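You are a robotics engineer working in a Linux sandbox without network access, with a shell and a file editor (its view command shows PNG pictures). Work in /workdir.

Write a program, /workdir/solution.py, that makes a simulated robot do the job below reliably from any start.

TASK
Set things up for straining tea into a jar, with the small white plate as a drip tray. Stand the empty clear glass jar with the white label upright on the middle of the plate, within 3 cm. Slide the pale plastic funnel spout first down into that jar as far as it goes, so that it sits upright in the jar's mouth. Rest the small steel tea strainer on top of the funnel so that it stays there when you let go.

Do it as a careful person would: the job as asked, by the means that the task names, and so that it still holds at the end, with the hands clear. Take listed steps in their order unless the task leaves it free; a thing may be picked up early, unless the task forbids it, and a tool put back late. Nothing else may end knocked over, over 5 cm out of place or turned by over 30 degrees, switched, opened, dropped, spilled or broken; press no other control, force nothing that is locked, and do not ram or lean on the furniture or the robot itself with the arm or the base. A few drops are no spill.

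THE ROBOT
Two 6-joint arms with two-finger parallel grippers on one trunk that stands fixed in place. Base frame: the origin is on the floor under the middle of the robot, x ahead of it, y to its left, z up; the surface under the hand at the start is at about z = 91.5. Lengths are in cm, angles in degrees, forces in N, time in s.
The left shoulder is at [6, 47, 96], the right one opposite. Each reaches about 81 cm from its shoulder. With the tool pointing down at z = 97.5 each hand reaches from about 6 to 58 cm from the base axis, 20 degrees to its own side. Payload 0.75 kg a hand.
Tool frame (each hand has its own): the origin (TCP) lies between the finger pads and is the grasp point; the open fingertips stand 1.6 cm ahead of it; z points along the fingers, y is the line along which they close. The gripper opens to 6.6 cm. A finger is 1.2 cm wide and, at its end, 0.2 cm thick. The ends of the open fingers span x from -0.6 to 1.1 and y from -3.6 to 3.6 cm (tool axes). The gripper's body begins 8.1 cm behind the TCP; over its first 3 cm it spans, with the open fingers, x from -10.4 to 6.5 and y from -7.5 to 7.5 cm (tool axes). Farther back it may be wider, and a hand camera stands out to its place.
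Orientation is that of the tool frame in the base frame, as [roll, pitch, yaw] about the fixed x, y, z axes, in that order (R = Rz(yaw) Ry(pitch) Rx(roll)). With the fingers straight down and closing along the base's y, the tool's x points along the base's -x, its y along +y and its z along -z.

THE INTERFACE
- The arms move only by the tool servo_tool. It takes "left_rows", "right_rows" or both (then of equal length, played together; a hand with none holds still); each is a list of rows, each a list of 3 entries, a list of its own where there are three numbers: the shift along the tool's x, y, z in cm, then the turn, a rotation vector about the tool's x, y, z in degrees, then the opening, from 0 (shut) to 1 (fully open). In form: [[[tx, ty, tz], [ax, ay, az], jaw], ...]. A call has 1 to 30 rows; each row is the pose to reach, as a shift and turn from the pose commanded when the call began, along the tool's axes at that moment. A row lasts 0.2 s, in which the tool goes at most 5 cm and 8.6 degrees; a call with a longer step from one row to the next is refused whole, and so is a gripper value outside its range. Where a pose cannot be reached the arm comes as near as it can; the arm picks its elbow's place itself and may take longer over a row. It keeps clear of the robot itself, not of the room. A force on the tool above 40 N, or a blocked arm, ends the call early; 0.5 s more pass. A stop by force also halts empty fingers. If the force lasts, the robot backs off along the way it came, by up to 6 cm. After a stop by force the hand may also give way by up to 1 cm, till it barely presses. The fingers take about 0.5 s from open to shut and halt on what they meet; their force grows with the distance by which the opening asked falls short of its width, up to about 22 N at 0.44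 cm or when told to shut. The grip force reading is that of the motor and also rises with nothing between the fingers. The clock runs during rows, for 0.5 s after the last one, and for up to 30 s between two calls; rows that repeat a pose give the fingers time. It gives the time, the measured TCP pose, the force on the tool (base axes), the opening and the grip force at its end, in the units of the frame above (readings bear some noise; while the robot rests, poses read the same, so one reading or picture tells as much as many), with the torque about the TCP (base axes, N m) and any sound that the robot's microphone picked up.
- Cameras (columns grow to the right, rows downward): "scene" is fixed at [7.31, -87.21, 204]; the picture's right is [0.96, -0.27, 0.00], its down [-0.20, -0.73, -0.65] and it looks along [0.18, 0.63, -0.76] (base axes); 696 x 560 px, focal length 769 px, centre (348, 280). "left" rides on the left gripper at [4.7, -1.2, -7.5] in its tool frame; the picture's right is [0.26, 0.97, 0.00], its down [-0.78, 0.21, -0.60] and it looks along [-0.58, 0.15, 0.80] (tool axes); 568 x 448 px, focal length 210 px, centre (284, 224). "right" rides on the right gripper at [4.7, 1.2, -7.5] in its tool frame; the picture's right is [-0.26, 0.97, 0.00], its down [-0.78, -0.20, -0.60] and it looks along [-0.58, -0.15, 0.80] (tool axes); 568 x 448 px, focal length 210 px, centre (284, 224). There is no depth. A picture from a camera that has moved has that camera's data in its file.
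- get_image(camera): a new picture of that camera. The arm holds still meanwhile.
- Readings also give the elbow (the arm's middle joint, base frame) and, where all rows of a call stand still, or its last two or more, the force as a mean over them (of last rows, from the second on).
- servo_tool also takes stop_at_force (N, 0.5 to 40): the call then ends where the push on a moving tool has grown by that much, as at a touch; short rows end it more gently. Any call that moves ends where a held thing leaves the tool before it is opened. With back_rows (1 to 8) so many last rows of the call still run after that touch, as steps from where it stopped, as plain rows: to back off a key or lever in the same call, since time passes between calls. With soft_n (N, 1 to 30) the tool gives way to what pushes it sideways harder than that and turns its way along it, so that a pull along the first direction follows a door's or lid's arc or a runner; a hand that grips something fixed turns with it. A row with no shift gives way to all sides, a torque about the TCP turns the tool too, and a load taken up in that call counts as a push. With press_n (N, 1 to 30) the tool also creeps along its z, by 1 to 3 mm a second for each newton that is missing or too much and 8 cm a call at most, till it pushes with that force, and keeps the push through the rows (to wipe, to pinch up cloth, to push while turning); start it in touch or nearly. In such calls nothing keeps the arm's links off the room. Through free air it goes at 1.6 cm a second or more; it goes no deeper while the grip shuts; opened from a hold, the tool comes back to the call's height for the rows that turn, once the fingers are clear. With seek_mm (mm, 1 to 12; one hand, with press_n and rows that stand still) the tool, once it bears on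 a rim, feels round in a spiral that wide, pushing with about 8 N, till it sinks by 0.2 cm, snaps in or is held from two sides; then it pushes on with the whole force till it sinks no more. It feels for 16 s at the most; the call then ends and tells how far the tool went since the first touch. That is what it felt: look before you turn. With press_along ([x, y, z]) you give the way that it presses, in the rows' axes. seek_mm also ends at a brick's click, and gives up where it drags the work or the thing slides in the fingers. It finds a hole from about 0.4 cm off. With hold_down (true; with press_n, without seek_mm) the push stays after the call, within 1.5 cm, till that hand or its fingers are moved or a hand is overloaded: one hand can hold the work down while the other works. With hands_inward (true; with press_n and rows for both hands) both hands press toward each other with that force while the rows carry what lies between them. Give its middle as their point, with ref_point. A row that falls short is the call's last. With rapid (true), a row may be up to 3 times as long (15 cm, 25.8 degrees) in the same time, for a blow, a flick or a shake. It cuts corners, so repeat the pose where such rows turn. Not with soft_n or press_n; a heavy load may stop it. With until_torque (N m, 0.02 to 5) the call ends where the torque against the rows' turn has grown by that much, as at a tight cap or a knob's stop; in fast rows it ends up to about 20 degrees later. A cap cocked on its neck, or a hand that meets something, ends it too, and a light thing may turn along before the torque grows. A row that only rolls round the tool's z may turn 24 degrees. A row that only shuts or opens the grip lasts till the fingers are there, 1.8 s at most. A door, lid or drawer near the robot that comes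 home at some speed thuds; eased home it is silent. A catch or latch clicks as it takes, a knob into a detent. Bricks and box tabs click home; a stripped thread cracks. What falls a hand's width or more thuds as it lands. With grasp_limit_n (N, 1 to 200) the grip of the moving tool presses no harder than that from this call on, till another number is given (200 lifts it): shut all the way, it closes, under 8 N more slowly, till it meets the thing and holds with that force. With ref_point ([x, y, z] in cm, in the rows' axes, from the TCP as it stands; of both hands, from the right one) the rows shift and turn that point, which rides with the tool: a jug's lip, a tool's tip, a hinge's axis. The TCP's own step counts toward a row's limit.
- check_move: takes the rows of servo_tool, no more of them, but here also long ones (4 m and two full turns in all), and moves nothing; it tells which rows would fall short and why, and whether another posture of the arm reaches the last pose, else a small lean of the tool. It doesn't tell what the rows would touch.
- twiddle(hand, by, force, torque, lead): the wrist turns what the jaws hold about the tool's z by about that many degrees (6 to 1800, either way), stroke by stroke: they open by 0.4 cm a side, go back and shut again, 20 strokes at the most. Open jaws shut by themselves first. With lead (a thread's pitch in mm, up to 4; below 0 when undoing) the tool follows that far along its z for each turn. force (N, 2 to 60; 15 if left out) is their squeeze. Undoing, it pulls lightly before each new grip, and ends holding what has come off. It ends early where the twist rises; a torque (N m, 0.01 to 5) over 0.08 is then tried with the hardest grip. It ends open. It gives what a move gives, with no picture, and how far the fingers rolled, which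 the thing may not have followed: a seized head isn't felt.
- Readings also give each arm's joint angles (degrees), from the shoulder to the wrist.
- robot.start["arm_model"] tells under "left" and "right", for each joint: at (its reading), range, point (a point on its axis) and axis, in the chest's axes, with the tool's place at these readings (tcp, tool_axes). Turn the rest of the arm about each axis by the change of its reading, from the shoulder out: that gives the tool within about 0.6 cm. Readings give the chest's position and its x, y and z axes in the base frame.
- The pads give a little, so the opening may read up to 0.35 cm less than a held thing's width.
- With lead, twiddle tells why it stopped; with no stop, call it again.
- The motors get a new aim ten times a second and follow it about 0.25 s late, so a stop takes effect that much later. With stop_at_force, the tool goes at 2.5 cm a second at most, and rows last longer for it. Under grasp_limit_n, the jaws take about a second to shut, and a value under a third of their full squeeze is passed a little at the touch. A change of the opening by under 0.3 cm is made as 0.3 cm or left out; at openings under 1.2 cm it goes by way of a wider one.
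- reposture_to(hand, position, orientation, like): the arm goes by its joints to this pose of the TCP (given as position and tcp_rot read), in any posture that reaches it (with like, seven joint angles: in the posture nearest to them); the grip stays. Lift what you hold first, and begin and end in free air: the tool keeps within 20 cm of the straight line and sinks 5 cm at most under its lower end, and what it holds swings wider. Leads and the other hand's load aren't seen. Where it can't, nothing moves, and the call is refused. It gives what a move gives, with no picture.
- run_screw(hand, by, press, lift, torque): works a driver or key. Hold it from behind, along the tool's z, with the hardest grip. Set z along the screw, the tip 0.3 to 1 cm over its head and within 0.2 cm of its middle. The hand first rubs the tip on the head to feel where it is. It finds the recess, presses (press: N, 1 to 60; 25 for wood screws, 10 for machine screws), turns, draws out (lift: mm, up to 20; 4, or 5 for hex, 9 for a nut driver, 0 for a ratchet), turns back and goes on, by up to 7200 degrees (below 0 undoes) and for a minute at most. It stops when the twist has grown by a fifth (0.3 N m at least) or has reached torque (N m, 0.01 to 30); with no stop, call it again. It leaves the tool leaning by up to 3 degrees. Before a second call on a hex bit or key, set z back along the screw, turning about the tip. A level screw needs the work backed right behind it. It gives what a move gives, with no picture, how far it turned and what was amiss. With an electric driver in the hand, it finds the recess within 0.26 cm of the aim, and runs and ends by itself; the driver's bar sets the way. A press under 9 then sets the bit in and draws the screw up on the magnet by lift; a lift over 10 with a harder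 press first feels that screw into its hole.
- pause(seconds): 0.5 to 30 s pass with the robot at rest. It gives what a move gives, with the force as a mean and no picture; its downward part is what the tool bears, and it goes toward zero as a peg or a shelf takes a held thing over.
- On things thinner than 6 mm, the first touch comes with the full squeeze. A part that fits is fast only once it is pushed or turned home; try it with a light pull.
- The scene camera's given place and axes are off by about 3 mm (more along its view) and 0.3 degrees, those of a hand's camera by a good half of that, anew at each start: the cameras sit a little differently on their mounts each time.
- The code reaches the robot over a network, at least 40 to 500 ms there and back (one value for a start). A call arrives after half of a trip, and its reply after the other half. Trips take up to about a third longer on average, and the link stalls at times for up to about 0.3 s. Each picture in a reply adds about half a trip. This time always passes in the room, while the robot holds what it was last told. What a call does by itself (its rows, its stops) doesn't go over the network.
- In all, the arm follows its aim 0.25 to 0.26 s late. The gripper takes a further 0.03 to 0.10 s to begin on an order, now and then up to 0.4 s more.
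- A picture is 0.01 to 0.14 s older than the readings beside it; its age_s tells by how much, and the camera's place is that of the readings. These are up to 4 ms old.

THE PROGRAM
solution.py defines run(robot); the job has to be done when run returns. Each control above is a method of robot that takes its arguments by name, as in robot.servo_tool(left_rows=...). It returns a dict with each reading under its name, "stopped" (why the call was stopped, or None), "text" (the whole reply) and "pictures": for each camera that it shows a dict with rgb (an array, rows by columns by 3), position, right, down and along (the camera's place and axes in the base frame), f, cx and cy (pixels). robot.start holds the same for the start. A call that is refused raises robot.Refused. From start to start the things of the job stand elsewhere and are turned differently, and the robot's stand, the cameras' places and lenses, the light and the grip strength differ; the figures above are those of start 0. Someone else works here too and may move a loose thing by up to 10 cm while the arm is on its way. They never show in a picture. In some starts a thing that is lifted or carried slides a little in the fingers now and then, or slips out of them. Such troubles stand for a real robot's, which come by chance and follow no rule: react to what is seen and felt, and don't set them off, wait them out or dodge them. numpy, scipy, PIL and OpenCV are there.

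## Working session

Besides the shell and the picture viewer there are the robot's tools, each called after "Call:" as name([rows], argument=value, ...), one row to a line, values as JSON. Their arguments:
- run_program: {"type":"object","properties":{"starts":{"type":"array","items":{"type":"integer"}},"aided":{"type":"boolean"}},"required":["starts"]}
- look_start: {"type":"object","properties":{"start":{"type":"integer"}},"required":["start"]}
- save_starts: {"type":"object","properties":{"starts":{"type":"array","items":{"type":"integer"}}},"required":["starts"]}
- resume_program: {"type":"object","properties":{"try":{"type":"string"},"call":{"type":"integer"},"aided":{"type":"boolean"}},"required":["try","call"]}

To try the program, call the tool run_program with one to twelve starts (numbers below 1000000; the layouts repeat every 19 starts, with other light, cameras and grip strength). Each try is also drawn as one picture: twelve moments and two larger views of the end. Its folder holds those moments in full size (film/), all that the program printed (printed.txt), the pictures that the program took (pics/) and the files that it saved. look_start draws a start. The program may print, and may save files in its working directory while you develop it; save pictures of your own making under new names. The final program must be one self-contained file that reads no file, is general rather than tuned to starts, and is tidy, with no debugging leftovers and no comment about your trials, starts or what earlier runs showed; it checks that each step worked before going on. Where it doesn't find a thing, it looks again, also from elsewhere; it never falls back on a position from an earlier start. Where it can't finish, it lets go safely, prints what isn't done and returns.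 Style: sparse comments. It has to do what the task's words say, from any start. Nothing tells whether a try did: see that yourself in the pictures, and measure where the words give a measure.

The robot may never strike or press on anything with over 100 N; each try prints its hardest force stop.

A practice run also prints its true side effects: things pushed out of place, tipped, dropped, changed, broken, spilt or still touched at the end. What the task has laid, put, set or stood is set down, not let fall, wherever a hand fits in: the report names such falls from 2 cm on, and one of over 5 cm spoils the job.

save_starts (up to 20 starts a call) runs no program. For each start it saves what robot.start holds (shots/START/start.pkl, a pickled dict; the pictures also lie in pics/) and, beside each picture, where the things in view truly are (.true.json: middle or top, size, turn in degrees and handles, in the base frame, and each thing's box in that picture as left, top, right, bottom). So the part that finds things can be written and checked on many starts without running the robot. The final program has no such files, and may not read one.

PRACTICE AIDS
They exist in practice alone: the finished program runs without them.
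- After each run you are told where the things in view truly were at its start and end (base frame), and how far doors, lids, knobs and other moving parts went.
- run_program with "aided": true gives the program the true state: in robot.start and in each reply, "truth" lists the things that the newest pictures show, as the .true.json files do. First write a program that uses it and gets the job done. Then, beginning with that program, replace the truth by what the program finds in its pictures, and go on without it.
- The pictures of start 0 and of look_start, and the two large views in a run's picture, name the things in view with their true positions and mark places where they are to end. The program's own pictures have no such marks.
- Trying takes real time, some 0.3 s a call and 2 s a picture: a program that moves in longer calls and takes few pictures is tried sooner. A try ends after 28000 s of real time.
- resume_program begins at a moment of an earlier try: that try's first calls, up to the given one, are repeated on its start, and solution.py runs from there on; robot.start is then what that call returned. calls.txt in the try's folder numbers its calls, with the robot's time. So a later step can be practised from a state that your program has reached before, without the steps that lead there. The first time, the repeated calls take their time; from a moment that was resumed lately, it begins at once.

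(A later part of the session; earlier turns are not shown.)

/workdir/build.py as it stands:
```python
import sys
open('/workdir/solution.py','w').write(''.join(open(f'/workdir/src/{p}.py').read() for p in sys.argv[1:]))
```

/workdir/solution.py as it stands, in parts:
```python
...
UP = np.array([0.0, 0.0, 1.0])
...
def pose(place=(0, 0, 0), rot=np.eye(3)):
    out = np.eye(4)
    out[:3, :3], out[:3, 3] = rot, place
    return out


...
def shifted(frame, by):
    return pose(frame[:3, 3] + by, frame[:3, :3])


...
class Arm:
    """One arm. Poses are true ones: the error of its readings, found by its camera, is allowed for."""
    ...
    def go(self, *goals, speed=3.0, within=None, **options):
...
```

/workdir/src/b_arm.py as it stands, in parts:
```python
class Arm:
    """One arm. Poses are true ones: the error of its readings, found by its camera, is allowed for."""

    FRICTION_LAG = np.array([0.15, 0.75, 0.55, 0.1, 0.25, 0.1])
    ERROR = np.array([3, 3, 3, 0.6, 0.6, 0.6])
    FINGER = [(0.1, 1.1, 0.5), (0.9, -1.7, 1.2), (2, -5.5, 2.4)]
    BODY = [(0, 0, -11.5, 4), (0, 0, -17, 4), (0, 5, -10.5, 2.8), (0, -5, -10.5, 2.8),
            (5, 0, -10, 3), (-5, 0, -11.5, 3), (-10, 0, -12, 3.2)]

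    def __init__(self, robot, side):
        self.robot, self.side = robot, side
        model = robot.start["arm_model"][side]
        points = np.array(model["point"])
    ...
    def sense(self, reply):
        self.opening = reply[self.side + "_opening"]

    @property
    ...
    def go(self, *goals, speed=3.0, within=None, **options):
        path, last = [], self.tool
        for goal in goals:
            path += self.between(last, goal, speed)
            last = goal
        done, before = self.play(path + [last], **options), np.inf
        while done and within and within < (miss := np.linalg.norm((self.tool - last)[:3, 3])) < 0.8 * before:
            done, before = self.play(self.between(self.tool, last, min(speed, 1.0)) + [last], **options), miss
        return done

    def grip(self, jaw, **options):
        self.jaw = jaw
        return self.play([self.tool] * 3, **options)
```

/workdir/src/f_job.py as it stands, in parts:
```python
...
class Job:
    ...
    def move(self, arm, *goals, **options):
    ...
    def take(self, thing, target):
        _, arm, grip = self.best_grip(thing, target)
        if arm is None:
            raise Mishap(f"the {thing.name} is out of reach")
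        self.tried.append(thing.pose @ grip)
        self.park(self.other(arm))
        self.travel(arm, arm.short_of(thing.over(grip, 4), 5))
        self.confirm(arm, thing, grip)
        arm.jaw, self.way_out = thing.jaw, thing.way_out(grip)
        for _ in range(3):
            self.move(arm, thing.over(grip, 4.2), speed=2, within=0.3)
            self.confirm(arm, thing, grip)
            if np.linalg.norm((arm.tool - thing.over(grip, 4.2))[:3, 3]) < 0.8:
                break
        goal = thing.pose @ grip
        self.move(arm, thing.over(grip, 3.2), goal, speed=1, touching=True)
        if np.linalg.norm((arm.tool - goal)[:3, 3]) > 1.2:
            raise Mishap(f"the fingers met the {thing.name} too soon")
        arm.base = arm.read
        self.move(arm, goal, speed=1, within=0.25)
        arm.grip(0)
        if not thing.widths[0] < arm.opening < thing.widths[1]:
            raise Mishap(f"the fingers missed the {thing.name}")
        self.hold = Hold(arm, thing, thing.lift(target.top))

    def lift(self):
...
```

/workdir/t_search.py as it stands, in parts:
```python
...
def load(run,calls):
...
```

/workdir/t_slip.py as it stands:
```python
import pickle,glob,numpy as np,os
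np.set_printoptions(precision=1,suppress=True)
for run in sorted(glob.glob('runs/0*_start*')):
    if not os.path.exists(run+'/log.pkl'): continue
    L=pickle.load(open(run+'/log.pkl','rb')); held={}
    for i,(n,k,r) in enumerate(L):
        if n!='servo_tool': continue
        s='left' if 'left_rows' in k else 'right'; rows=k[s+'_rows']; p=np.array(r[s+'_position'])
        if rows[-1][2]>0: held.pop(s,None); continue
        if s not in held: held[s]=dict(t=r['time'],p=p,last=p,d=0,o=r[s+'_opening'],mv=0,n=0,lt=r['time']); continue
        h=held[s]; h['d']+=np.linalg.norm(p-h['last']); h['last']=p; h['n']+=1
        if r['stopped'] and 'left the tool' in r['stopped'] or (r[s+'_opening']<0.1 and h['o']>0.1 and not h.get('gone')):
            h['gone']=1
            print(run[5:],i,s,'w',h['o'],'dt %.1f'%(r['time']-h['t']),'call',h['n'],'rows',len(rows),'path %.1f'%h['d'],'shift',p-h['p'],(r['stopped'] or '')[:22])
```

```bash
cd /workdir && cat > t_calls.py <<'EOF'
import pickle,numpy as np,sys
np.set_printoptions(precision=2,suppress=True)
from scipy.spatial.transform import Rotation as R
L=pickle.load(open(f'runs/{sys.argv[1]}/log.pkl','rb')); a,b=map(int,sys.argv[2:4])
for i in range(a,b):
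    n,k,r=L[i]
    if n!='servo_tool': continue
    s='left' if 'left_rows' in k else 'right'; rows=k[s+'_rows']; p=next(L[j][2] for j in range(i-1,-1,-1) if s+'_tcp_rot' in L[j][2])
    rot=R.from_euler('xyz',p[s+'_tcp_rot'],degrees=True).as_matrix()
    print(i,s,len(rows),'asked',rot@rows[-1][0],'went',np.array(r[s+'_position'])-p[s+'_position'],'at',r[s+'_position'],'F',r[s+'_ft_force'],'jaw',rows[-1][2],(r['stopped'] or '')[:40])
    extra=[l for l in r['text'].splitlines() if 'command' in l]
    if extra: print('   ',extra)
EOF
python3 t_calls.py 024_start115 135 145; python3 t_calls.py 024_start115 158 167;  python3 t_calls.py 033_start40 86 94
```

```text
135 left 4 asked [-1.29  3.28 -4.09] went [-1.24  3.01 -4.81] at [32.59, 32.54, 94.49] F [10.1, -11.3, -1.1] jaw 0.7 
136 left 2 asked [ 0.21 -0.49  0.7 ] went [ 0.12 -0.18  0.38] at [32.71, 32.36, 94.87] F [0.4, 1.2, -8.2] jaw 0.7 
139 left 6 asked [-0.54  2.98 -3.48] went [-0.33  2.11 -2.61] at [32.38, 34.47, 92.26] F [9.3, -15.7, 7.3] jaw 0.7 
140 left 2 asked [-0.19  0.67 -0.82] went [-0.06  0.48 -0.09] at [32.32, 34.95, 92.17] F [-1.0, -8.2, 13.2] jaw 0.7 
141 left 2 asked [ 0.04 -0.06 -0.85] went [ 0.03  0.01 -0.05] at [32.35, 34.96, 92.12] F [-3.3, -8.6, 27.9] jaw 0.7 
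142 left 3 asked [-0.  0. -0.] went [-0.2   0.1   0.05] at [32.15, 35.06, 92.17] F [1.8, -4.5, 5.9] jaw 0.0 stopped in row 1 (left hand): the force 
    ['stopped in row 1 (left hand): the force on the tool passed its limit at 40 N (the readings are from after the stop); the commanded pose is now the measured one']
143 left 3 asked [0. 0. 0.] went [-0.06  0.01  0.02] at [32.09, 35.07, 92.19] F [0.2, -2.2, 3.1] jaw 0.5 
144 left 6 asked [ 0.31 -3.87  3.93] went [ 0.36 -3.65  4.  ] at [32.45, 31.42, 96.19] F [-9.1, 10.8, -2.1] jaw 0.5 
159 left 4 asked [-0.61  2.88 -4.5 ] went [-0.49  2.63 -4.82] at [32.09, 33.22, 95.48] F [10.8, -10.8, 0.5] jaw 0.7 
162 left 6 asked [ 0.2   1.96 -3.94] went [ 0.23  1.68 -3.07] at [32.32, 34.9, 92.41] F [3.2, -9.6, 15.5] jaw 0.7 
163 left 2 asked [-0.11  0.28 -0.1 ] went [-0.04  0.01 -0.01] at [32.28, 34.91, 92.4] F [-4.0, -3.1, 11.5] jaw 0.7 
164 left 3 asked [-0.  0.  0.] went [ 0.16  0.16 -0.01] at [32.44, 35.07, 92.39] F [0.1, -2.4, 10.7] jaw 0.0 
165 left 5 asked [ 0.35 -0.36  5.05] went [0.04 0.06 3.52] at [32.48, 35.13, 95.91] F [0.7, 0.2, -9.3] jaw 0.0 
86 left 4 asked [ 0.11 -1.34 -5.16] went [ 0.16 -1.21 -4.58] at [29.96, 31.95, 97.23] F [1.9, 1.1, 7.5] jaw 0.7 
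89 left 6 asked [-0.14 -1.2  -3.77] went [-0.16 -1.19 -3.77] at [29.8, 30.76, 93.46] F [1.7, 0.9, 7.1] jaw 0.7 
90 left 2 asked [ 0.03 -0.    0.01] went [-0.01 -0.1  -0.09] at [29.79, 30.66, 93.37] F [1.9, -0.2, 7.5] jaw 0.7 
91 left 3 asked [0. 0. 0.] went [-0.04 -0.01 -0.04] at [29.75, 30.65, 93.33] F [-0.7, 2.2, 5.5] jaw 0.0 
92 left 5 asked [ 0.19 -0.04  5.1 ] went [-0.13  0.05  3.98] at [29.62, 30.7, 97.31] F [1.0, -1.1, -10.6] jaw 0.0 
```

```bash
cd /workdir && cp -r src src_v6 && python3 - <<'EOF'
import re
p='src/b_arm.py'; s=open(p).read()
s=s.replace('''        self.opening = reply[self.side + "_opening"]
''','''        self.opening, self.push = reply[self.side + "_opening"], reply[self.side + "_ft_force"][2]
''')
s=s.replace('''        while done and within and within < (miss''','''        while done and within and self.push < self.FRICTION and within < (miss''')
s=s.replace('''    FRICTION_LAG = np.array([0.15, 0.75, 0.55, 0.1, 0.25, 0.1])
''','''    FRICTION, FRICTION_LAG = 18, np.array([0.15, 0.75, 0.55, 0.1, 0.25, 0.1])
''')
open(p,'w').write(s)
p='src/f_job.py'; s=open(p).read()
old='''        self.move(arm, goal, speed=1, within=0.25)
        arm.grip(0)
        if not thing.widths[0] < arm.opening < thing.widths[1]:
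'''
new='''        self.move(arm, goal, speed=1, within=0.25)
        if arm.push > arm.FRICTION:
            self.move(arm, shifted(arm.tool, UP * arm.push / 30), speed=1)
        arm.grip(0)
        if arm.reply["stopped"] or not thing.widths[0] < arm.opening < thing.widths[1]:
'''
assert old in s
s=s.replace(old,new); open(p,'w').write(s)
EOF
./mk.sh final; diff solution.py final_v3.py; cp solution.py final_v4.py; cat src/x_resume.py
```

```text
1198 solution.py
92c92
<     FRICTION, FRICTION_LAG = 18, np.array([0.15, 0.75, 0.55, 0.1, 0.25, 0.1])
---
>     FRICTION_LAG = np.array([0.15, 0.75, 0.55, 0.1, 0.25, 0.1])
116c116
<         self.opening, self.push = reply[self.side + "_opening"], reply[self.side + "_ft_force"][2]
---
>         self.opening = reply[self.side + "_opening"]
227c227
<         while done and within and self.push < self.FRICTION and within < (miss := np.linalg.norm((self.tool - last)[:3, 3])) < 0.8 * before:
---
>         while done and within and within < (miss := np.linalg.norm((self.tool - last)[:3, 3])) < 0.8 * before:
999,1000d998
<         if arm.push > arm.FRICTION:
<             self.move(arm, shifted(arm.tool, UP * arm.push / 30), speed=1)
1002c1000
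<         if arm.reply["stopped"] or not thing.widths[0] < arm.opening < thing.widths[1]:
---
>         if not thing.widths[0] < arm.opening < thing.widths[1]:


_MODEL = {'left': {'at': [0.12, -17.34, 0.0, 83.45, -0.12, 114.24, 0.15], 'range': [[-175.0, 175.0], [-104.0, 70.0], [0.0, 0.0], [2.0, 178.0], [-175.0, 175.0], [-105.0, 126.0], [-175.0, 175.0]], 'point': [[6.0, 47.0, -4.81], [6.0, 47.0, 0.0], [6.0, 47.0, 0.0], [2.74, 47.01, 30.41], [21.03, 46.97, 38.51], [30.17, 46.95, 42.56], [30.11, 46.97, 32.09]], 'axis': [[0.0, 0.0, -1.0], [0.0021, 1.0, 0.0], [0.0, 0.0, 0.0], [0.0021, 1.0, 0.0], [-0.9143, 0.0019, -0.4049], [0.0012, 1.0, 0.0019], [0.0061, -0.0019, 1.0]], 'slides': [False, False, False, False, False, False, False], 'tcp': [30.06, 46.99, 22.59], 'tool_axes': [[-1.0, -0.0022, 0.0053], [-0.0022, 1.0, 0.0019], [-0.0053, 0.0019, -1.0]]}, 'right': {'at': [59.53, 11.72, 0.0, 48.77, 0.0, 120.14, 59.35], 'range': [[-175.0, 175.0], [-104.0, 70.0], [0.0, 0.0], [2.0, 178.0], [-175.0, 175.0], [-105.0, 126.0], [-175.0, 175.0]], 'point': [[6.0, -47.0, -4.8], [6.0, -47.0, 0.0], [6.0, -47.0, 0.0], [12.05, -36.72, 28.17], [20.87, -21.72, 38.02], [25.28, -14.22, 42.94], [25.22, -14.32, 32.47]], 'axis': [[0.0, 0.0, 1.0], [-0.8619, 0.507, 0.0], [0.0, 0.0, 0.0], [-0.8619, 0.507, 0.0], [0.4412, 0.7501, 0.4926], [-0.8619, 0.507, 0.0], [-0.0056, -0.0095, -0.9999]], 'slides': [False, False, False, False, False, False, False], 'tcp': [25.18, -14.41, 22.97], 'tool_axes': [[-1.0, -0.0024, 0.0048], [-0.0024, 1.0, -0.0095], [-0.0048, -0.0095, -0.9999]]}}
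_run2 = run
def run(robot):
    robot.start.setdefault('arm_model', _MODEL)
    robot.start.setdefault('chest position', [0.01, 0.0, 96.02])
    if 'left_position' not in robot.start or robot.start['left_position'] is None:
        robot.start.update({k: v for k, v in robot.pause(seconds=0.5).items() if k.startswith(('left', 'right'))})
    _run2(robot)
```

Call:
run_program(starts=[135,136,137,138,139,140,141])

```text
start 135: the program ran to its end; ended at 385 s after 187 calls; force stops 0; side effects: none; picture: runs/041_start135/film.png
truly, at the start (base frame, cm): glass jar middle [43.1, 17.3, 96.7], turned 12.0 degrees; side plate middle [36.0, 0.0, 92.0], turned -90.0 degrees; funnel middle [41.0, -18.0, 99.0], turned -90.0 degrees; glass jar top [43.1, 17.3, 91.4], turned 12.0 degrees; tea strainer middle [29.7, 27.5, 93.4], turned -92.0 degrees; scouring sponge middle [48.0, 31.0, 92.4]; tomato middle [55.4, 27.4, 95.4], turned 110.0 degrees; blender plug middle [51.2, 5.7, 92.7], turned -58.0 degrees; tomato middle [66.0, 20.2, 112.2], turned 9.0 degrees; tomato middle [65.7, 14.0, 112.0], turned 61.0 degrees; apricot middle [54.3, 31.6, 94.9], turned -90.0 degrees; lime middle [59.6, 21.2, 96.0], turned -89.0 degrees; tumbler middle [41.0, -18.0, 95.6], turned -90.0 degrees; tomato middle [57.0, 35.8, 95.5], turned 160.0 degrees; tomato middle [68.5, 26.7, 112.1], turned -40.0 degrees; courgette middle [63.1, 13.2, 95.0], turned -90.0 degrees
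truly, at the end (base frame, cm): glass jar middle [36.0, 0.0, 97.3], turned 17.0 degrees; side plate middle [36.0, 0.0, 92.0], turned -90.0 degrees; funnel middle [35.7, 0.1, 99.6], turned -74.0 degrees; glass jar top [36.0, 0.0, 92.0], turned 17.0 degrees; tea strainer middle [33.6, 3.2, 106.8], turned -50.0 degrees; rear left ring knob middle [26.4, -59.6, 81.2], turned to 0.0 degrees (shut 0.0, open 180.0); rear right ring knob middle [26.4, -66.8, 81.2], turned to 0.0 degrees (shut 0.0, open 180.0); front right ring knob middle [26.4, -52.4, 81.2], turned to 0.0 degrees (shut 0.0, open 180.0); oven heat knob middle [26.4, -74.0, 81.2], turned to 0.0 degrees (shut 0.0, open 220.0); front left ring knob middle [26.4, -45.2, 81.2], turned to 0.0 degrees (shut 0.0, open 180.0); oven lamp knob middle [26.4, -81.2, 81.2], turned to 0.0 degrees (shut 0.0, open 60.0); teapot lid middle [52.8, 71.6, 92.5], turned -80.0 degrees
truly, parts that move: front left ring knob turns from 0 (shut) to 180 (open) degrees: 0 at the start, 0 to 0 on the way, 0 at the end; front right ring knob turns from 0 (shut) to 180 (open) degrees: 0 at the start, 0 to 0 on the way, 0 at the end; rear left ring knob turns from 0 (shut) to 180 (open) degrees: 0 at the start, 0 to 0 on the way, 0 at the end; utensil drawer slides from 0 (shut) to 370 (open) mm: 0 at the start, 0 to 0 on the way, 0 at the end; blender button slides from 0 (shut) to 2 (open) mm: -0 at the start, -0 to -0 on the way, -0 at the end; cutlery drawer slides from 0 (shut) to 370 (open) mm: 0 at the start, 0 to 0 on the way, 0 at the end; rear right ring knob turns from 0 (shut) to 180 (open) degrees: 0 at the start, 0 to 0 on the way, 0 at the end; oven heat knob turns from 0 (shut) to 220 (open) degrees: 0 at the start, 0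 to 0 on the way, 0 at the end
Trying again: the jar slipped.
Trying again: the jar slipped.
Trying again: the jar slipped.

start 136: the program ran to its end; ended at 295 s after 116 calls; force stops 0; side effects: none; picture: runs/041_start136/film.png
truly, at the start (base frame, cm): glass jar middle [47.9, 24.2, 96.7], turned -84.0 degrees; side plate middle [41.0, 5.0, 92.0], turned -90.0 degrees; funnel middle [46.0, -13.0, 99.0], turned -90.0 degrees; glass jar top [47.9, 24.2, 91.4], turned -84.0 degrees; tea strainer middle [36.8, 26.1, 93.4], turned 92.0 degrees; front right ring knob middle [31.4, -47.4, 81.2], turned to 0.0 degrees (shut 0.0, open 180.0); front left ring knob middle [31.4, -40.2, 81.2], turned to 0.0 degrees (shut 0.0, open 180.0); rear left ring knob middle [31.4, -54.6, 81.2], turned to 0.0 degrees (shut 0.0, open 180.0); rear right ring knob middle [31.4, -61.8, 81.2], turned to 0.0 degrees (shut 0.0, open 180.0); blender plug middle [56.2, 10.7, 92.7], turned -58.0 degrees; scouring sponge middle [53.0, 36.0, 92.4]; oven heat knob middle [31.4, -69.0, 81.2], turned to 0.0 degrees (shut 0.0, open 220.0); tomato middle [60.4, 32.4, 95.4], turned 110.0 degrees; tomato middle [70.7, 19.0, 112.0], turned 61.0 degrees; apricot middle [59.3, 36.6, 94.9], turned -90.0 degrees; lime middle [64.6, 26.2, 96.0], turned -89.0 degrees
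truly, at the end (base frame, cm): glass jar middle [41.0, 5.7, 97.3], turned -75.0 degrees; side plate middle [41.0, 5.0, 92.0], turned -90.0 degrees; funnel middle [41.1, 5.5, 99.6], turned -93.0 degrees; glass jar top [41.0, 5.7, 92.0], turned -75.0 degrees; tea strainer middle [37.4, 8.0, 106.4], turned -31.0 degrees; rear right ring knob middle [31.4, -61.8, 81.2], turned to 0.0 degrees (shut 0.0, open 180.0); rear left ring knob middle [31.4, -54.6, 81.2], turned to 0.0 degrees (shut 0.0, open 180.0); oven heat knob middle [31.4, -69.0, 81.2], turned to 0.0 degrees (shut 0.0, open 220.0); front right ring knob middle [31.4, -47.4, 81.2], turned to 0.0 degrees (shut 0.0, open 180.0); oven lamp knob middle [31.4, -76.2, 81.2], turned to 0.0 degrees (shut 0.0, open 60.0); front left ring knob middle [31.4, -40.2, 81.2], turned to 0.0 degrees (shut 0.0, open 180.0)
truly, parts that move: front right ring knob turns from 0 (shut) to 180 (open) degrees: 0 at the start, 0 to 0 on the way, 0 at the end; front left ring knob turns from 0 (shut) to 180 (open) degrees: 0 at the start, 0 to 0 on the way, 0 at the end; rear left ring knob turns from 0 (shut) to 180 (open) degrees: 0 at the start, 0 to 0 on the way, 0 at the end; rear right ring knob turns from 0 (shut) to 180 (open) degrees: 0 at the start, 0 to 0 on the way, 0 at the end; oven heat knob turns from 0 (shut) to 220 (open) degrees: 0 at the start, 0 to 0 on the way, 0 at the end; oven lamp knob turns from 0 (shut) to 60 (open) degrees: 0 at the start, 0 to 0 on the way, 0 at the end; utensil drawer slides from 0 (shut) to 370 (open) mm: 0 at the start, 0 to 0 on the way, 0 at the end; blender button slides from 0 (shut) to 2 (open) mm: -0 at the start, -0 to -0 on the way, -0 at the end

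start 137: the program ran to its end; ended at 264 s after 112 calls; force stops 0; side effects: none; picture: runs/041_start137/film.png
truly, at the start (base frame, cm): glass jar middle [41.7, 23.8, 96.7], turned 91.0 degrees; side plate middle [32.9, 4.9, 92.0], turned -178.0 degrees; funnel middle [41.0, -13.0, 99.0], turned -90.0 degrees; glass jar top [41.7, 23.8, 91.4], turned 91.0 degrees; tea strainer middle [29.5, 26.4, 93.4], turned 72.0 degrees; scouring sponge middle [48.0, 36.0, 92.4]; blender plug middle [51.2, 10.7, 92.7], turned -58.0 degrees; tomato middle [55.4, 32.4, 95.4], turned 110.0 degrees; cooling rack middle [62.8, -59.7, 95.7], turned -90.0 degrees; tomato middle [65.7, 19.0, 112.0], turned 61.0 degrees; rye loaf middle [65.0, -59.6, 103.0]; tomato middle [66.0, 25.2, 112.2], turned 9.0 degrees; apricot middle [54.3, 36.6, 94.9], turned -90.0 degrees; lime middle [59.6, 26.2, 96.0], turned -89.0 degrees; enamel pan middle [63.1, -51.7, 94.9], turned 88.0 degrees; tumbler middle [41.0, -13.0, 95.6], turned -90.0 degrees
truly, at the end (base frame, cm): glass jar middle [33.0, 5.1, 97.3], turned 91.0 degrees; side plate middle [32.9, 4.9, 92.0], turned -178.0 degrees; funnel middle [33.3, 4.9, 99.6], turned -90.0 degrees; glass jar top [33.0, 5.1, 92.0], turned 91.0 degrees; tea strainer middle [29.2, 6.5, 106.3], turned -18.0 degrees; rear right ring knob middle [26.4, -61.8, 81.2], turned to 0.0 degrees (shut 0.0, open 180.0); rear left ring knob middle [26.4, -54.6, 81.2], turned to 0.0 degrees (shut 0.0, open 180.0); oven heat knob middle [26.4, -69.0, 81.2], turned to 0.0 degrees (shut 0.0, open 220.0); front right ring knob middle [26.4, -47.4, 81.2], turned to 0.0 degrees (shut 0.0, open 180.0); oven lamp knob middle [26.4, -76.2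, 81.2], turned to 0.0 degrees (shut 0.0, open 60.0); front left ring knob middle [26.4, -40.2, 81.2], turned to 0.0 degrees (shut 0.0, open 180.0); teapot lid middle [52.8, 76.6, 92.5], turned -80.0 degrees; scouring sponge middle [48.0, 36.0, 92.4]; cutlery drawer middle [46.1, 50.2, 77.5], slid to 0.0 (shut 0.0, open 37.0)
truly, parts that move: cutlery drawer slides from 0 (shut) to 370 (open) mm: 0 at the start, 0 to 0 on the way, 0 at the end; front left ring knob turns from 0 (shut) to 180 (open) degrees: 0 at the start, 0 to 0 on the way, 0 at the end; front right ring knob turns from 0 (shut) to 180 (open) degrees: 0 at the start, 0 to 0 on the way, 0 at the end; rear left ring knob turns from 0 (shut) to 180 (open) degrees: 0 at the start, 0 to 0 on the way, 0 at the end; utensil drawer slides from 0 (shut) to 370 (open) mm: 0 at the start, 0 to 0 on the way, 0 at the end; blender button slides from 0 (shut) to 2 (open) mm: -0 at the start, -0 to -0 on the way, -0 at the end; rear right ring knob turns from 0 (shut) to 180 (open) degrees: 0 at the start, 0 to 0 on the way, 0 at the end; oven heat knob turns from 0 (shut) to 220 (open) degrees: 0 at the start, 0 to 0 on the way, 0 at the end

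start 138: the program ran to its end; ended at 304 s after 141 calls; force stops 0; side effects: none; picture: runs/041_start138/film.png
truly, at the start (base frame, cm): glass jar middle [47.8, 24.0, 96.7], turned 102.0 degrees; side plate middle [38.9, 4.6, 92.0], turned 6.0 degrees; funnel middle [46.0, -13.0, 99.0], turned -90.0 degrees; glass jar top [47.8, 24.0, 91.4], turned 102.0 degrees; tea strainer middle [36.1, 31.7, 93.4], turned -103.0 degrees; front right ring knob middle [31.4, -47.4, 81.2], turned to 0.0 degrees (shut 0.0, open 180.0); front left ring knob middle [31.4, -40.2, 81.2], turned to 0.0 degrees (shut 0.0, open 180.0); rear left ring knob middle [31.4, -54.6, 81.2], turned to 0.0 degrees (shut 0.0, open 180.0); rear right ring knob middle [31.4, -61.8, 81.2], turned to 0.0 degrees (shut 0.0, open 180.0); blender plug middle [56.2, 10.7, 92.7], turned -58.0 degrees; scouring sponge middle [53.0, 36.0, 92.4]; tomato middle [60.4, 32.4, 95.4], turned 110.0 degrees; oven heat knob middle [31.4, -69.0, 81.2], turned to 0.0 degrees (shut 0.0, open 220.0); tomato middle [70.7, 19.0, 112.0], turned 61.0 degrees; apricot middle [59.3, 36.6, 94.9], turned -90.0 degrees; tomato middle [71.0, 25.2, 112.2], turned 9.0 degrees
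truly, at the end (base frame, cm): glass jar middle [38.9, 4.7, 97.3], turned 59.0 degrees; side plate middle [38.9, 4.6, 92.0], turned 6.0 degrees; funnel middle [38.9, 4.8, 99.6], turned -85.0 degrees; glass jar top [38.9, 4.7, 92.0], turned 59.0 degrees; tea strainer middle [38.7, 8.7, 106.6], turned -91.0 degrees; rear right ring knob middle [31.4, -61.8, 81.2], turned to 0.0 degrees (shut 0.0, open 180.0); rear left ring knob middle [31.4, -54.6, 81.2], turned to 0.0 degrees (shut 0.0, open 180.0); oven heat knob middle [31.4, -69.0, 81.2], turned to 0.0 degrees (shut 0.0, open 220.0); front right ring knob middle [31.4, -47.4, 81.2], turned to 0.0 degrees (shut 0.0, open 180.0); oven lamp knob middle [31.4, -76.2, 81.2], turned to 0.0 degrees (shut 0.0, open 60.0); front left ring knob middle [31.4, -40.2, 81.2], turned to 0.0 degrees (shut 0.0, open 180.0)
truly, parts that move: front right ring knob turns from 0 (shut) to 180 (open) degrees: 0 at the start, 0 to 0 on the way, 0 at the end; front left ring knob turns from 0 (shut) to 180 (open) degrees: 0 at the start, 0 to 0 on the way, 0 at the end; rear left ring knob turns from 0 (shut) to 180 (open) degrees: 0 at the start, 0 to 0 on the way, 0 at the end; rear right ring knob turns from 0 (shut) to 180 (open) degrees: 0 at the start, 0 to 0 on the way, 0 at the end; oven heat knob turns from 0 (shut) to 220 (open) degrees: 0 at the start, 0 to 0 on the way, 0 at the end; oven lamp knob turns from 0 (shut) to 60 (open) degrees: 0 at the start, 0 to 0 on the way, 0 at the end; utensil drawer slides from 0 (shut) to 370 (open) mm: 0 at the start, 0 to 0 on the way, 0 at the end; blender button slides from 0 (shut) to 2 (open) mm: -0 at the start, -0 to -0 on the way, -0 at the end
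Trying again: the jar slipped.

start 139: the program ran to its end; ended at 288 s after 124 calls; force stops 0; side effects: none; picture: runs/041_start139/film.png
truly, at the start (base frame, cm): glass jar middle [45.3, 7.4, 96.7], turned 174.0 degrees; side plate middle [41.0, -10.0, 92.0], turned -90.0 degrees; funnel middle [46.0, -28.0, 99.0], turned -90.0 degrees; tea strainer middle [33.5, 17.6, 93.4], turned -93.0 degrees; tumbler middle [46.0, -28.0, 95.6], turned -90.0 degrees; salt lid middle [62.8, -21.2, 104.8], turned -142.0 degrees; blender plug middle [56.2, -4.3, 92.7], turned -58.0 degrees; teapot lid middle [57.8, 61.6, 92.5], turned -80.0 degrees; salt canister middle [62.8, -21.2, 98.1], turned -142.0 degrees; scouring sponge middle [53.0, 21.0, 92.4]
truly, at the end (base frame, cm): glass jar middle [41.0, -10.1, 97.3], turned -160.0 degrees; side plate middle [41.0, -10.0, 92.0], turned -90.0 degrees; funnel middle [41.2, -10.1, 99.6], turned -75.0 degrees; glass jar top [41.0, -10.1, 92.0], turned -160.0 degrees; tea strainer middle [39.1, -6.1, 106.4], turned -73.0 degrees; front left ring knob middle [31.4, -55.2, 81.2], turned to 0.0 degrees (shut 0.0, open 180.0); front right ring knob middle [31.4, -62.4, 81.2], turned to 0.0 degrees (shut 0.0, open 180.0); rear left ring knob middle [31.4, -69.6, 81.2], turned to 0.0 degrees (shut 0.0, open 180.0); rear right ring knob middle [31.4, -76.8, 81.2], turned to 0.0 degrees (shut 0.0, open 180.0); oven heat knob middle [31.4, -84.0, 81.2], turned to 0.0 degrees (shut 0.0, open 220.0); tumbler middle [46.0, -28.0, 95.6], turned -90.0 degrees
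truly, parts that move: front right ring knob turns from 0 (shut) to 180 (open) degrees: 0 at the start, 0 to 0 on the way, 0 at the end; front left ring knob turns from 0 (shut) to 180 (open) degrees: 0 at the start, 0 to 0 on the way, 0 at the end; rear left ring knob turns from 0 (shut) to 180 (open) degrees: 0 at the start, 0 to 0 on the way, 0 at the end; rear right ring knob turns from 0 (shut) to 180 (open) degrees: 0 at the start, 0 to 0 on the way, 0 at the end; oven heat knob turns from 0 (shut) to 220 (open) degrees: 0 at the start, 0 to 0 on the way, 0 at the end; oven lamp knob turns from 0 (shut) to 60 (open) degrees: 0 at the start, 0 to 0 on the way, 0 at the end; utensil drawer slides from 0 (shut) to 370 (open) mm: 0 at the start, 0 to 0 on the way, 0 at the end; blender button slides from 0 (shut) to 2 (open) mm: -0 at the start, -0 to -0 on the way, -0 at the end

start 140: the program ran to its end; ended at 283 s after 113 calls; force stops 0; side effects: none; picture: runs/041_start140/film.png
truly, at the start (base frame, cm): glass jar middle [46.8, 22.7, 96.7], turned 43.0 degrees; side plate middle [41.0, 5.0, 92.0], turned -90.0 degrees; funnel middle [46.0, -13.0, 99.0], turned -90.0 degrees; glass jar top [46.8, 22.7, 91.4], turned 43.0 degrees; tea strainer middle [36.0, 27.0, 93.4], turned -90.0 degrees; front right ring knob middle [31.4, -47.4, 81.2], turned to 0.0 degrees (shut 0.0, open 180.0); front left ring knob middle [31.4, -40.2, 81.2], turned to 0.0 degrees (shut 0.0, open 180.0); rear left ring knob middle [31.4, -54.6, 81.2], turned to 0.0 degrees (shut 0.0, open 180.0); rear right ring knob middle [31.4, -61.8, 81.2], turned to 0.0 degrees (shut 0.0, open 180.0); oven heat knob middle [31.4, -69.0, 81.2], turned to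 0.0 degrees (shut 0.0, open 220.0); blender plug middle [56.2, 10.7, 92.7], turned -58.0 degrees; scouring sponge middle [53.0, 36.0, 92.4]; cooling rack middle [67.8, -59.7, 95.7], turned -90.0 degrees; tomato middle [60.4, 32.4, 95.4], turned 110.0 degrees; tumbler middle [46.0, -13.0, 95.6], turned -90.0 degrees; rye loaf middle [70.0, -59.6, 103.0]
truly, at the end (base frame, cm): glass jar middle [40.9, 5.1, 97.3], turned 42.0 degrees; side plate middle [41.0, 5.0, 92.0], turned -90.0 degrees; funnel middle [41.0, 4.9, 99.6], turned -107.0 degrees; glass jar top [40.9, 5.1, 92.0], turned 42.0 degrees; tea strainer middle [39.8, 9.1, 106.4], turned -80.0 degrees; rear right ring knob middle [31.4, -61.8, 81.2], turned to 0.0 degrees (shut 0.0, open 180.0); oven heat knob middle [31.4, -69.0, 81.2], turned to 0.0 degrees (shut 0.0, open 220.0); rear left ring knob middle [31.4, -54.6, 81.2], turned to 0.0 degrees (shut 0.0, open 180.0); oven lamp knob middle [31.4, -76.2, 81.2], turned to 0.0 degrees (shut 0.0, open 60.0); front right ring knob middle [31.4, -47.4, 81.2], turned to 0.0 degrees (shut 0.0, open 180.0); front left ring knob middle [31.4, -40.2, 81.2], turned to 0.0 degrees (shut 0.0, open 180.0)
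truly, parts that move: front right ring knob turns from 0 (shut) to 180 (open) degrees: 0 at the start, 0 to 0 on the way, 0 at the end; front left ring knob turns from 0 (shut) to 180 (open) degrees: 0 at the start, 0 to 0 on the way, 0 at the end; rear left ring knob turns from 0 (shut) to 180 (open) degrees: 0 at the start, 0 to 0 on the way, 0 at the end; rear right ring knob turns from 0 (shut) to 180 (open) degrees: 0 at the start, 0 to 0 on the way, 0 at the end; oven heat knob turns from 0 (shut) to 220 (open) degrees: 0 at the start, 0 to 0 on the way, 0 at the end; oven lamp knob turns from 0 (shut) to 60 (open) degrees: 0 at the start, 0 to 0 on the way, 0 at the end; utensil drawer slides from 0 (shut) to 370 (open) mm: 0 at the start, 0 to 0 on the way, 0 at the end; blender button slides from 0 (shut) to 2 (open) mm: -0 at the start, -0 to -0 on the way, -0 at the end

start 141: the program ran to its end; ended at 265 s after 116 calls; force stops 0; side effects: none; picture: runs/041_start141/film.png
truly, at the start (base frame, cm): glass jar middle [41.9, 18.2, 96.7], turned 145.0 degrees; side plate middle [33.7, -0.6, 92.0], turned -173.0 degrees; funnel middle [41.0, -18.0, 99.0], turned -90.0 degrees; glass jar top [41.9, 18.2, 91.4], turned 145.0 degrees; tea strainer middle [28.9, 25.6, 93.4], turned -84.0 degrees; scouring sponge middle [48.0, 31.0, 92.4]; tomato middle [55.4, 27.4, 95.4], turned 110.0 degrees; apricot middle [54.3, 31.6, 94.9], turned -90.0 degrees; blender plug middle [51.2, 5.7, 92.7], turned -58.0 degrees; tomato middle [66.0, 20.2, 112.2], turned 9.0 degrees; tomato middle [65.7, 14.0, 112.0], turned 61.0 degrees; lime middle [59.6, 21.2, 96.0], turned -89.0 degrees; tumbler middle [41.0, -18.0, 95.6], turned -90.0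 degrees; tomato middle [57.0, 35.8, 95.5], turned 160.0 degrees; tomato middle [68.5, 26.7, 112.1], turned -40.0 degrees; cooling rack middle [62.8, -64.7, 95.7], turned -90.0 degrees
truly, at the end (base frame, cm): glass jar middle [33.7, -0.6, 97.3], turned 147.0 degrees; side plate middle [33.7, -0.6, 92.0], turned -173.0 degrees; funnel middle [33.6, -0.4, 99.6], turned -75.0 degrees; glass jar top [33.7, -0.6, 92.0], turned 147.0 degrees; tea strainer middle [32.9, 3.6, 106.7], turned -79.0 degrees; rear left ring knob middle [26.4, -59.6, 81.2], turned to 0.0 degrees (shut 0.0, open 180.0); rear right ring knob middle [26.4, -66.8, 81.2], turned to 0.0 degrees (shut 0.0, open 180.0); front right ring knob middle [26.4, -52.4, 81.2], turned to 0.0 degrees (shut 0.0, open 180.0); oven heat knob middle [26.4, -74.0, 81.2], turned to 0.0 degrees (shut 0.0, open 220.0); front left ring knob middle [26.4, -45.2, 81.2], turned to 0.0 degrees (shut 0.0, open 180.0); oven lamp knob middle [26.4, -81.2, 81.2], turned to 0.0 degrees (shut 0.0, open 60.0); teapot lid middle [52.8, 71.6, 92.5], turned -80.0 degrees
truly, parts that move: cutlery drawer slides from 0 (shut) to 370 (open) mm: 0 at the start, 0 to 0 on the way, 0 at the end; front left ring knob turns from 0 (shut) to 180 (open) degrees: 0 at the start, 0 to 0 on the way, 0 at the end; front right ring knob turns from 0 (shut) to 180 (open) degrees: 0 at the start, 0 to 0 on the way, 0 at the end; utensil drawer slides from 0 (shut) to 370 (open) mm: 0 at the start, 0 to 0 on the way, 0 at the end; blender button slides from 0 (shut) to 2 (open) mm: -0 at the start, -0 to -0 on the way, -0 at the end; rear left ring knob turns from 0 (shut) to 180 (open) degrees: 0 at the start, 0 to 0 on the way, 0 at the end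; rear right ring knob turns from 0 (shut) to 180 (open) degrees: 0 at the start, 0 to 0 on the way, 0 at the end; oven heat knob turns from 0 (shut) to 220 (open) degrees: 0 at the start, 0 to 0 on the way, 0 at the end
```

```bash
cd /workdir; for s in 135 138; do cat runs/041_start$s/calls.txt | awk '{printf "%s:%s%s ", $1,$2,substr($4,1,1)}' | cut -c1-1300; echo; ls runs/041_start$s/pics | grep png | head -60 | tr '\n' ' '; echo; done; python3 t_slip.py
```

```text
1:2.9s 2:5.7s 3:5.8g 4:6.1g 5:10.5s 6:10.7g 7:13.1s 8:13.3g 9:15.9s 10:16.0g 11:21.5s 12:25.3s 13:25.5g 14:27.9s 15:28.1g 16:30.7s 17:30.8g 18:36.3s 19:36.5g 20:62.6s 21:62.7g 22:63.3g 23:67.0s 24:67.1g 25:67.7g 26:71.3s 27:71.4g 28:71.9g 29:76.1s 30:77.2s 31:78.7s 32:80.8s 33:82.3s 34:84.2s 35:85.9s 36:86.1g 37:89.5s 38:89.7g 39:90.3g 40:96.6s 41:96.7g 42:97.5g 43:100.8s 44:100.9g 45:101.6g 46:104.7s 47:105.8s 48:105.9g 49:106.5g 50:110.8s 51:111.8s 52:113.3s 53:115.7s 54:117.3s 55:119.2s 56:121.1s 57:121.2g 58:124.6s 59:124.8g 60:125.5g 61:133.0s 62:133.2g 63:134.1g 64:138.1s 65:138.2g 66:138.7g 67:142.1s 68:142.3g 69:142.7g 70:146.3s 71:147.4s 72:148.8s 73:151.0s 74:152.5s 75:154.4s 76:156.1s 77:156.3g 78:159.8s 79:159.9g 80:160.7g 81:166.8s 82:166.9g 83:167.6g 84:170.7s 85:170.8g 86:171.4g 87:174.5s 88:175.5s 89:175.7g 90:176.2g 91:180.1s 92:181.1s 93:182.2s 94:183.7s 95:185.5s 96:185.7g 97:187.9s 98:188.0g 99:194.9s 100:198.5s 101:198.6g 102:200.0g 103:200.6g 104:206.8s 105:208.1s 106:209.9s 107:212.3s 108:212.5g 109:213.3g 110:213.9g 111:221.4s 112:224.8s 113:224.9g 114:225.7g 115:232.6s 116:232.7g 117:233.6g 118:237.1s 119:237.3g 120:237.8g 121:241.9s 122:243.0s 123:244.4s 124:247.1s 125:247.2g 126:254.5s 127:258.9s 128:259.9s 129:260.1g 130:261.8g 131:262.5g 132:267.4s 13

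000_left.png 000_right.png 000_scene.png 004_scene.png 005_scene.png 007_left.png 010_left.png 012_left.png 016_right.png 019_right.png 021_right.png 024_scene.png 027_left.png 028_scene.png 030_left.png 031_scene.png 033_left.png 034_scene.png 044_left.png 047_left.png 048_scene.png 051_left.png 052_scene.png 054_left.png 055_scene.png 058_left.png 059_scene.png 069_left.png 071_left.png 072_scene.png 075_left.png 076_scene.png 078_left.png 079_scene.png 081_left.png 082_scene.png 091_left.png 094_left.png 095_scene.png 097_left.png 098_scene.png 100_left.png 101_scene.png 104_left.png 105_scene.png 112_left.png 114_left.png 118_left.png 119_right.png 120_scene.png 126_left.png 127_right.png 128_scene.png 131_right.png 132_scene.png 134_right.png 135_scene.png 137_right.png 138_scene.png 143_right.png 
1:2.9s 2:5.7s 3:5.8g 4:6.1g 5:10.2s 6:10.4g 7:12.8s 8:12.9g 9:15.5s 10:15.6g 11:20.8s 12:24.8s 13:24.9g 14:27.4s 15:27.6g 16:30.2s 17:30.3g 18:35.9s 19:36.1g 20:60.6s 21:60.7g 22:61.4g 23:65.0s 24:65.1g 25:65.7g 26:68.7s 27:69.8s 28:69.9g 29:70.3g 30:74.4s 31:75.5s 32:76.9s 33:78.8s 34:81.0s 35:82.9s 36:85.0s 37:85.1g 38:88.6s 39:88.8g 40:89.3g 41:94.7s 42:94.9g 43:95.5g 44:100.8s 45:101.0g 46:101.5g 47:104.8s 48:105.9s 49:106.0g 50:106.5g 51:110.4s 52:111.5s 53:112.9s 54:114.8s 55:114.9g 56:116.8s 57:117.0g 58:124.2s 59:128.6s 60:128.7g 61:129.8g 62:130.6g 63:136.3s 64:137.5s 65:139.4s 66:141.9s 67:142.1g 68:142.8g 69:143.4g 70:151.1s 71:154.0s 72:154.1g 73:154.7g 74:163.1s 75:163.3g 76:163.8g 77:167.4s 78:167.6g 79:168.0g 80:172.4s 81:173.4s 82:174.4s 83:175.8s 84:178.7s 85:178.8g 86:185.9s 87:190.4s 88:191.5s 89:191.6g 90:192.9g 91:193.6g 92:200.4s 93:201.5s 94:201.6g 95:202.8g 96:203.4g 97:208.4s 98:209.7s 99:211.6s 100:216.2s 101:216.3g 102:217.1g 103:217.7g 104:226.8s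 105:229.3s 106:229.4g 107:230.3g 108:235.1s 109:235.3g 110:235.7g 111:239.1s 112:239.2g 113:239.6g 114:243.4s 115:244.4s 116:245.8s 117:247.5s 118:247.6g 119:249.9s 120:250.0g 121:257.1s 122:263.9s 123:264.9s 124:266.0s 125:266.1g 126:267.2g 127:267.9g 128:273.3s 129:273.5g 130:274.5g 131:275.1g 132:280.6s 133

000_left.png 000_right.png 000_scene.png 004_scene.png 005_scene.png 007_left.png 010_left.png 012_left.png 016_right.png 019_right.png 021_right.png 024_scene.png 027_left.png 028_scene.png 030_left.png 031_scene.png 034_left.png 035_scene.png 045_left.png 048_left.png 049_scene.png 052_left.png 053_scene.png 056_left.png 057_scene.png 060_left.png 061_scene.png 067_left.png 069_left.png 073_left.png 074_right.png 075_scene.png 081_left.png 082_right.png 083_scene.png 087_right.png 088_scene.png 091_right.png 092_scene.png 094_right.png 095_scene.png 102_right.png 107_right.png 108_left.png 109_scene.png 112_right.png 113_left.png 114_scene.png 120_left.png 121_right.png 122_scene.png 126_left.png 127_scene.png 129_left.png 130_scene.png 132_left.png 133_scene.png 138_left.png 140_left.png 146_left.png 
004_start2 85 left w 1.56 dt 13.5 call 5 rows 9 path 47.4 shift [ 11.9 -20.9   6.7] 
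005_start2 18 left w 0.42 dt 6.0 call 2 rows 11 path 15.8 shift [ -4.5 -11.1   4.5] stopped in row 7 (left
008_start2 17 left w 0.47 dt 5.9 call 2 rows 11 path 18.4 shift [ -5.  -13.4   4.2] stopped in row 8 (left
015_start17 43 left w 0.53 dt 3.6 call 2 rows 3 path 3.9 shift [ 0.2 -0.1  3.9] stopped in row 3 (left
015_start17 122 left w 1.68 dt 2.6 call 1 rows 5 path 3.6 shift [0.  0.  3.6] stopped in row 5 (left
017_start4605 36 left w 0.43 dt 11.3 call 2 rows 16 path 10.3 shift [-2.3 -6.9  3.7] stopped in row 6 (left
024_start115 94 left w 1.46 dt 11.5 call 2 rows 30 path 16.0 shift [-0.1  0.  16. ] stopped in row 11 (lef
032_start3507 154 right w 0.55 dt 9.9 call 4 rows 4 path 16.0 shift [ 0.1  0.  10.3] stopped in row 4 (righ
032_start4308 37 left w 0.4 dt 12.5 call 2 rows 17 path 19.7 shift [ -5.9 -13.8   5.3] stopped in row 12 (lef
033_start42 33 left w 0.4 dt 2.4 call 1 rows 6 path 4.9 shift [ 0.  -0.1  4.9] stopped in row 6 (left
```

View /workdir/runs/041_start135/film.png

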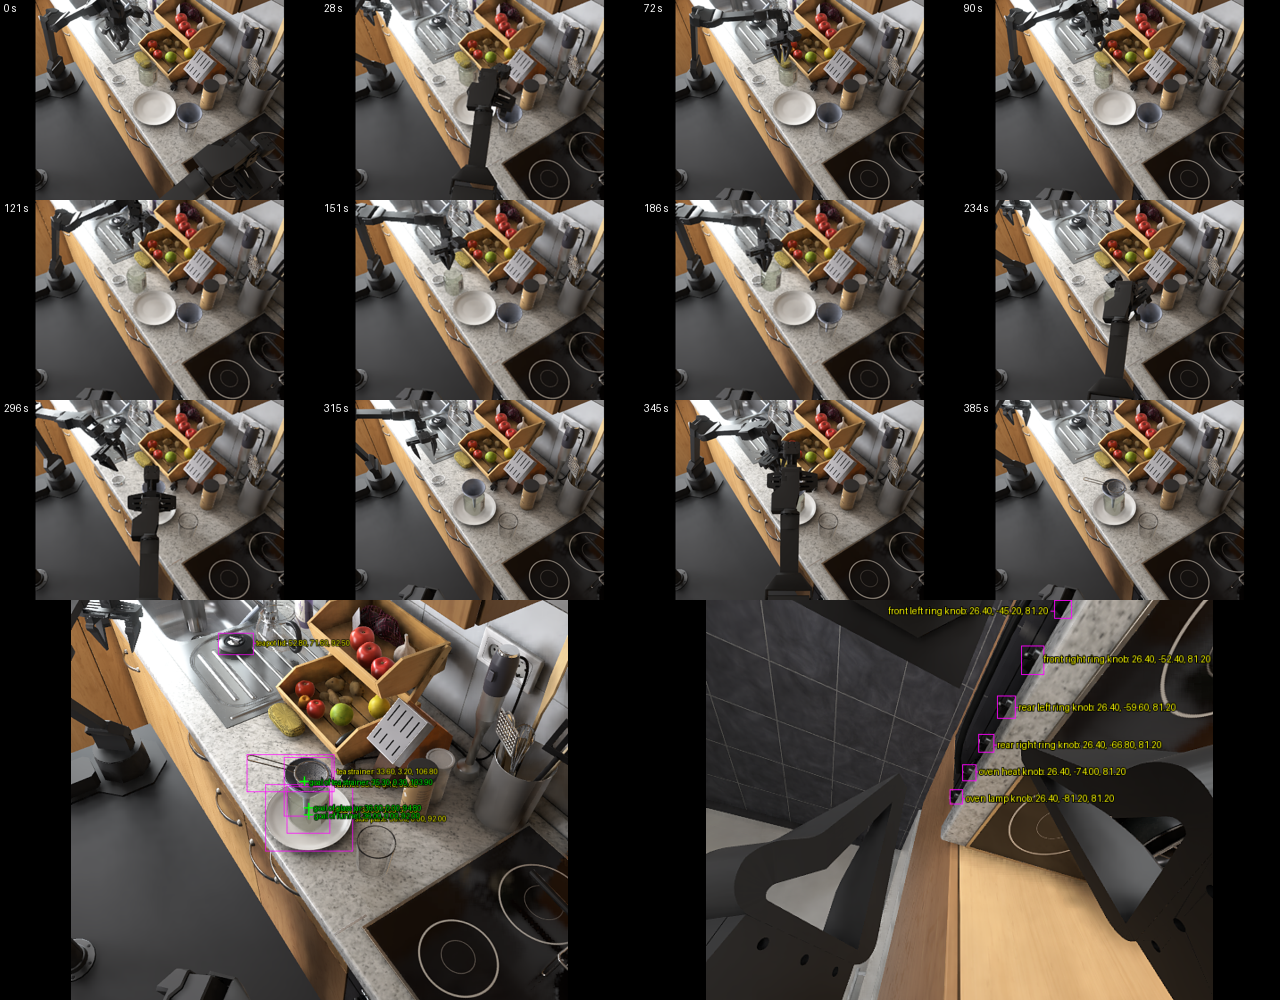

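```bash
cd /workdir && cat > src/x_probe.py <<'EOF'


DEEPER = 0.0
def run(robot):
    arm = Arm(robot, 'left'); arm.jaw = 0
    def show(tag):
        r = robot.get_image(camera='scene'); t = [t for t in r.get('truth', []) if t['name'] == 'glass jar' and 'centre' in t]
        print(tag, np.round(arm.read[:3, 3], 2), 'o', arm.opening, arm.reply['left_grip_force'], [(x['centre'], x['tilt']) for x in t], (arm.reply['stopped'] or '')[:60])
    show('start')
    if DEEPER:
        arm.grip(0.42); arm.go(arm.tool @ pose([0, 0, DEEPER]), speed=1, within=0.2); arm.grip(0); show('regrip')
    goal = arm.tool
    for k in range(1, 8):
        arm.go(shifted(goal, UP * k), speed=1); show(k)
        if arm.opening < 0.15: break
EOF
python3 build.py a_geom b_arm c_view x_probe x_resume; wc -l solution.py
```

```text
409 solution.py
```

Call:
resume_program(try="041_start135", call=31, aided=true)

```text
start 135: the program ran to its end; ended at 88 s after 13 calls; force stops 0; side effects: none; picture: runs/042_start135/film.png
truly, at the start (base frame, cm): glass jar middle [43.1, 17.3, 96.7], turned 12.0 degrees; side plate middle [36.0, 0.0, 92.0], turned -90.0 degrees; funnel middle [41.0, -18.0, 99.0], turned -90.0 degrees; glass jar top [43.1, 17.3, 91.4], turned 12.0 degrees; tea strainer middle [29.7, 27.5, 93.4], turned -92.0 degrees; scouring sponge middle [48.0, 31.0, 92.4]; tomato middle [55.4, 27.4, 95.4], turned 110.0 degrees; blender plug middle [51.2, 5.7, 92.7], turned -58.0 degrees; tomato middle [66.0, 20.2, 112.2], turned 9.0 degrees; tomato middle [65.7, 14.0, 112.0], turned 61.0 degrees; apricot middle [54.3, 31.6, 94.9], turned -90.0 degrees; lime middle [59.6, 21.2, 96.0], turned -89.0 degrees; tumbler middle [41.0, -18.0, 95.6], turned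 -90.0 degrees; tomato middle [57.0, 35.8, 95.5], turned 160.0 degrees; tomato middle [68.5, 26.7, 112.1], turned -40.0 degrees; courgette middle [63.1, 13.2, 95.0], turned -90.0 degrees
truly, at the end (base frame, cm): glass jar middle [38.8, 16.6, 96.7], turned 14.0 degrees; side plate middle [36.0, 0.0, 92.0], turned -90.0 degrees; funnel middle [41.0, -18.0, 99.0], turned -90.0 degrees; glass jar top [38.8, 16.6, 91.4], turned 14.0 degrees; tea strainer middle [29.7, 27.5, 93.4], turned -92.0 degrees; blender plug middle [51.2, 5.7, 92.7], turned -58.0 degrees; scouring sponge middle [48.0, 31.0, 92.4]; tomato middle [55.4, 27.4, 95.4], turned 110.0 degrees; lime middle [59.6, 21.2, 96.0], turned -89.0 degrees; apricot middle [54.3, 31.6, 94.9], turned -90.0 degrees; tomato middle [65.7, 14.0, 112.0], turned 61.0 degrees; tomato middle [66.0, 20.2, 112.2], turned 9.0 degrees; courgette middle [63.1, 13.2, 95.0], turned -90.0 degrees; tomato middle [57.0, 35.8, 95.5], turned 160.0 degrees; rear left ring knob middle [26.4, -59.6, 81.2], turned to 0.0 degrees (shut 0.0, open 180.0); vegetable stand middle [65.8, 24.7, 104.0], turned -90.0 degrees
truly, parts that move: utensil drawer slides from 0 (shut) to 370 (open) mm: 0 at the start, 0 to 0 on the way, 0 at the end; blender button slides from 0 (shut) to 2 (open) mm: -0 at the start, -0 to -0 on the way, -0 at the end; rear left ring knob turns from 0 (shut) to 180 (open) degrees: 0 at the start, 0 to 0 on the way, 0 at the end
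start [ 39.59  16.67 102.76] o 0.44 27.0 [([42.7, 17.4, 96.8], 1)] 
1 [ 39.4   16.83 103.67] o 0.42 27.0 [([42.3, 17.6, 97.5], 3)] 
2 [ 39.61  16.64 105.02] o 0.31 26.9 [([41.6, 17.2, 97.3], 10)] 
3 [ 39.53  16.73 105.73] o 0.31 26.8 [([41.2, 17.2, 97.9], 14)] 
4 [ 39.66  16.76 107.26] o 0.31 26.7 [([41.3, 17.2, 99.4], 14)] 
5 [ 39.63  16.65 107.87] o 0.31 27.1 [([41.3, 17.1, 100.0], 14)] 
6 [ 39.55  16.61 109.2 ] o 0.0 21.3 [([38.8, 16.6, 96.7], 0)] stopped in row 2 (left hand): the held thing left the tool;
```

```bash
cd /workdir && sed -i 's/^DEEPER = .*/DEEPER = 1.0/' src/x_probe.py && python3 build.py a_geom b_arm c_view x_probe x_resume; grep -n "^DEEPER" solution.py
```

```text
387:DEEPER = 1.0
```

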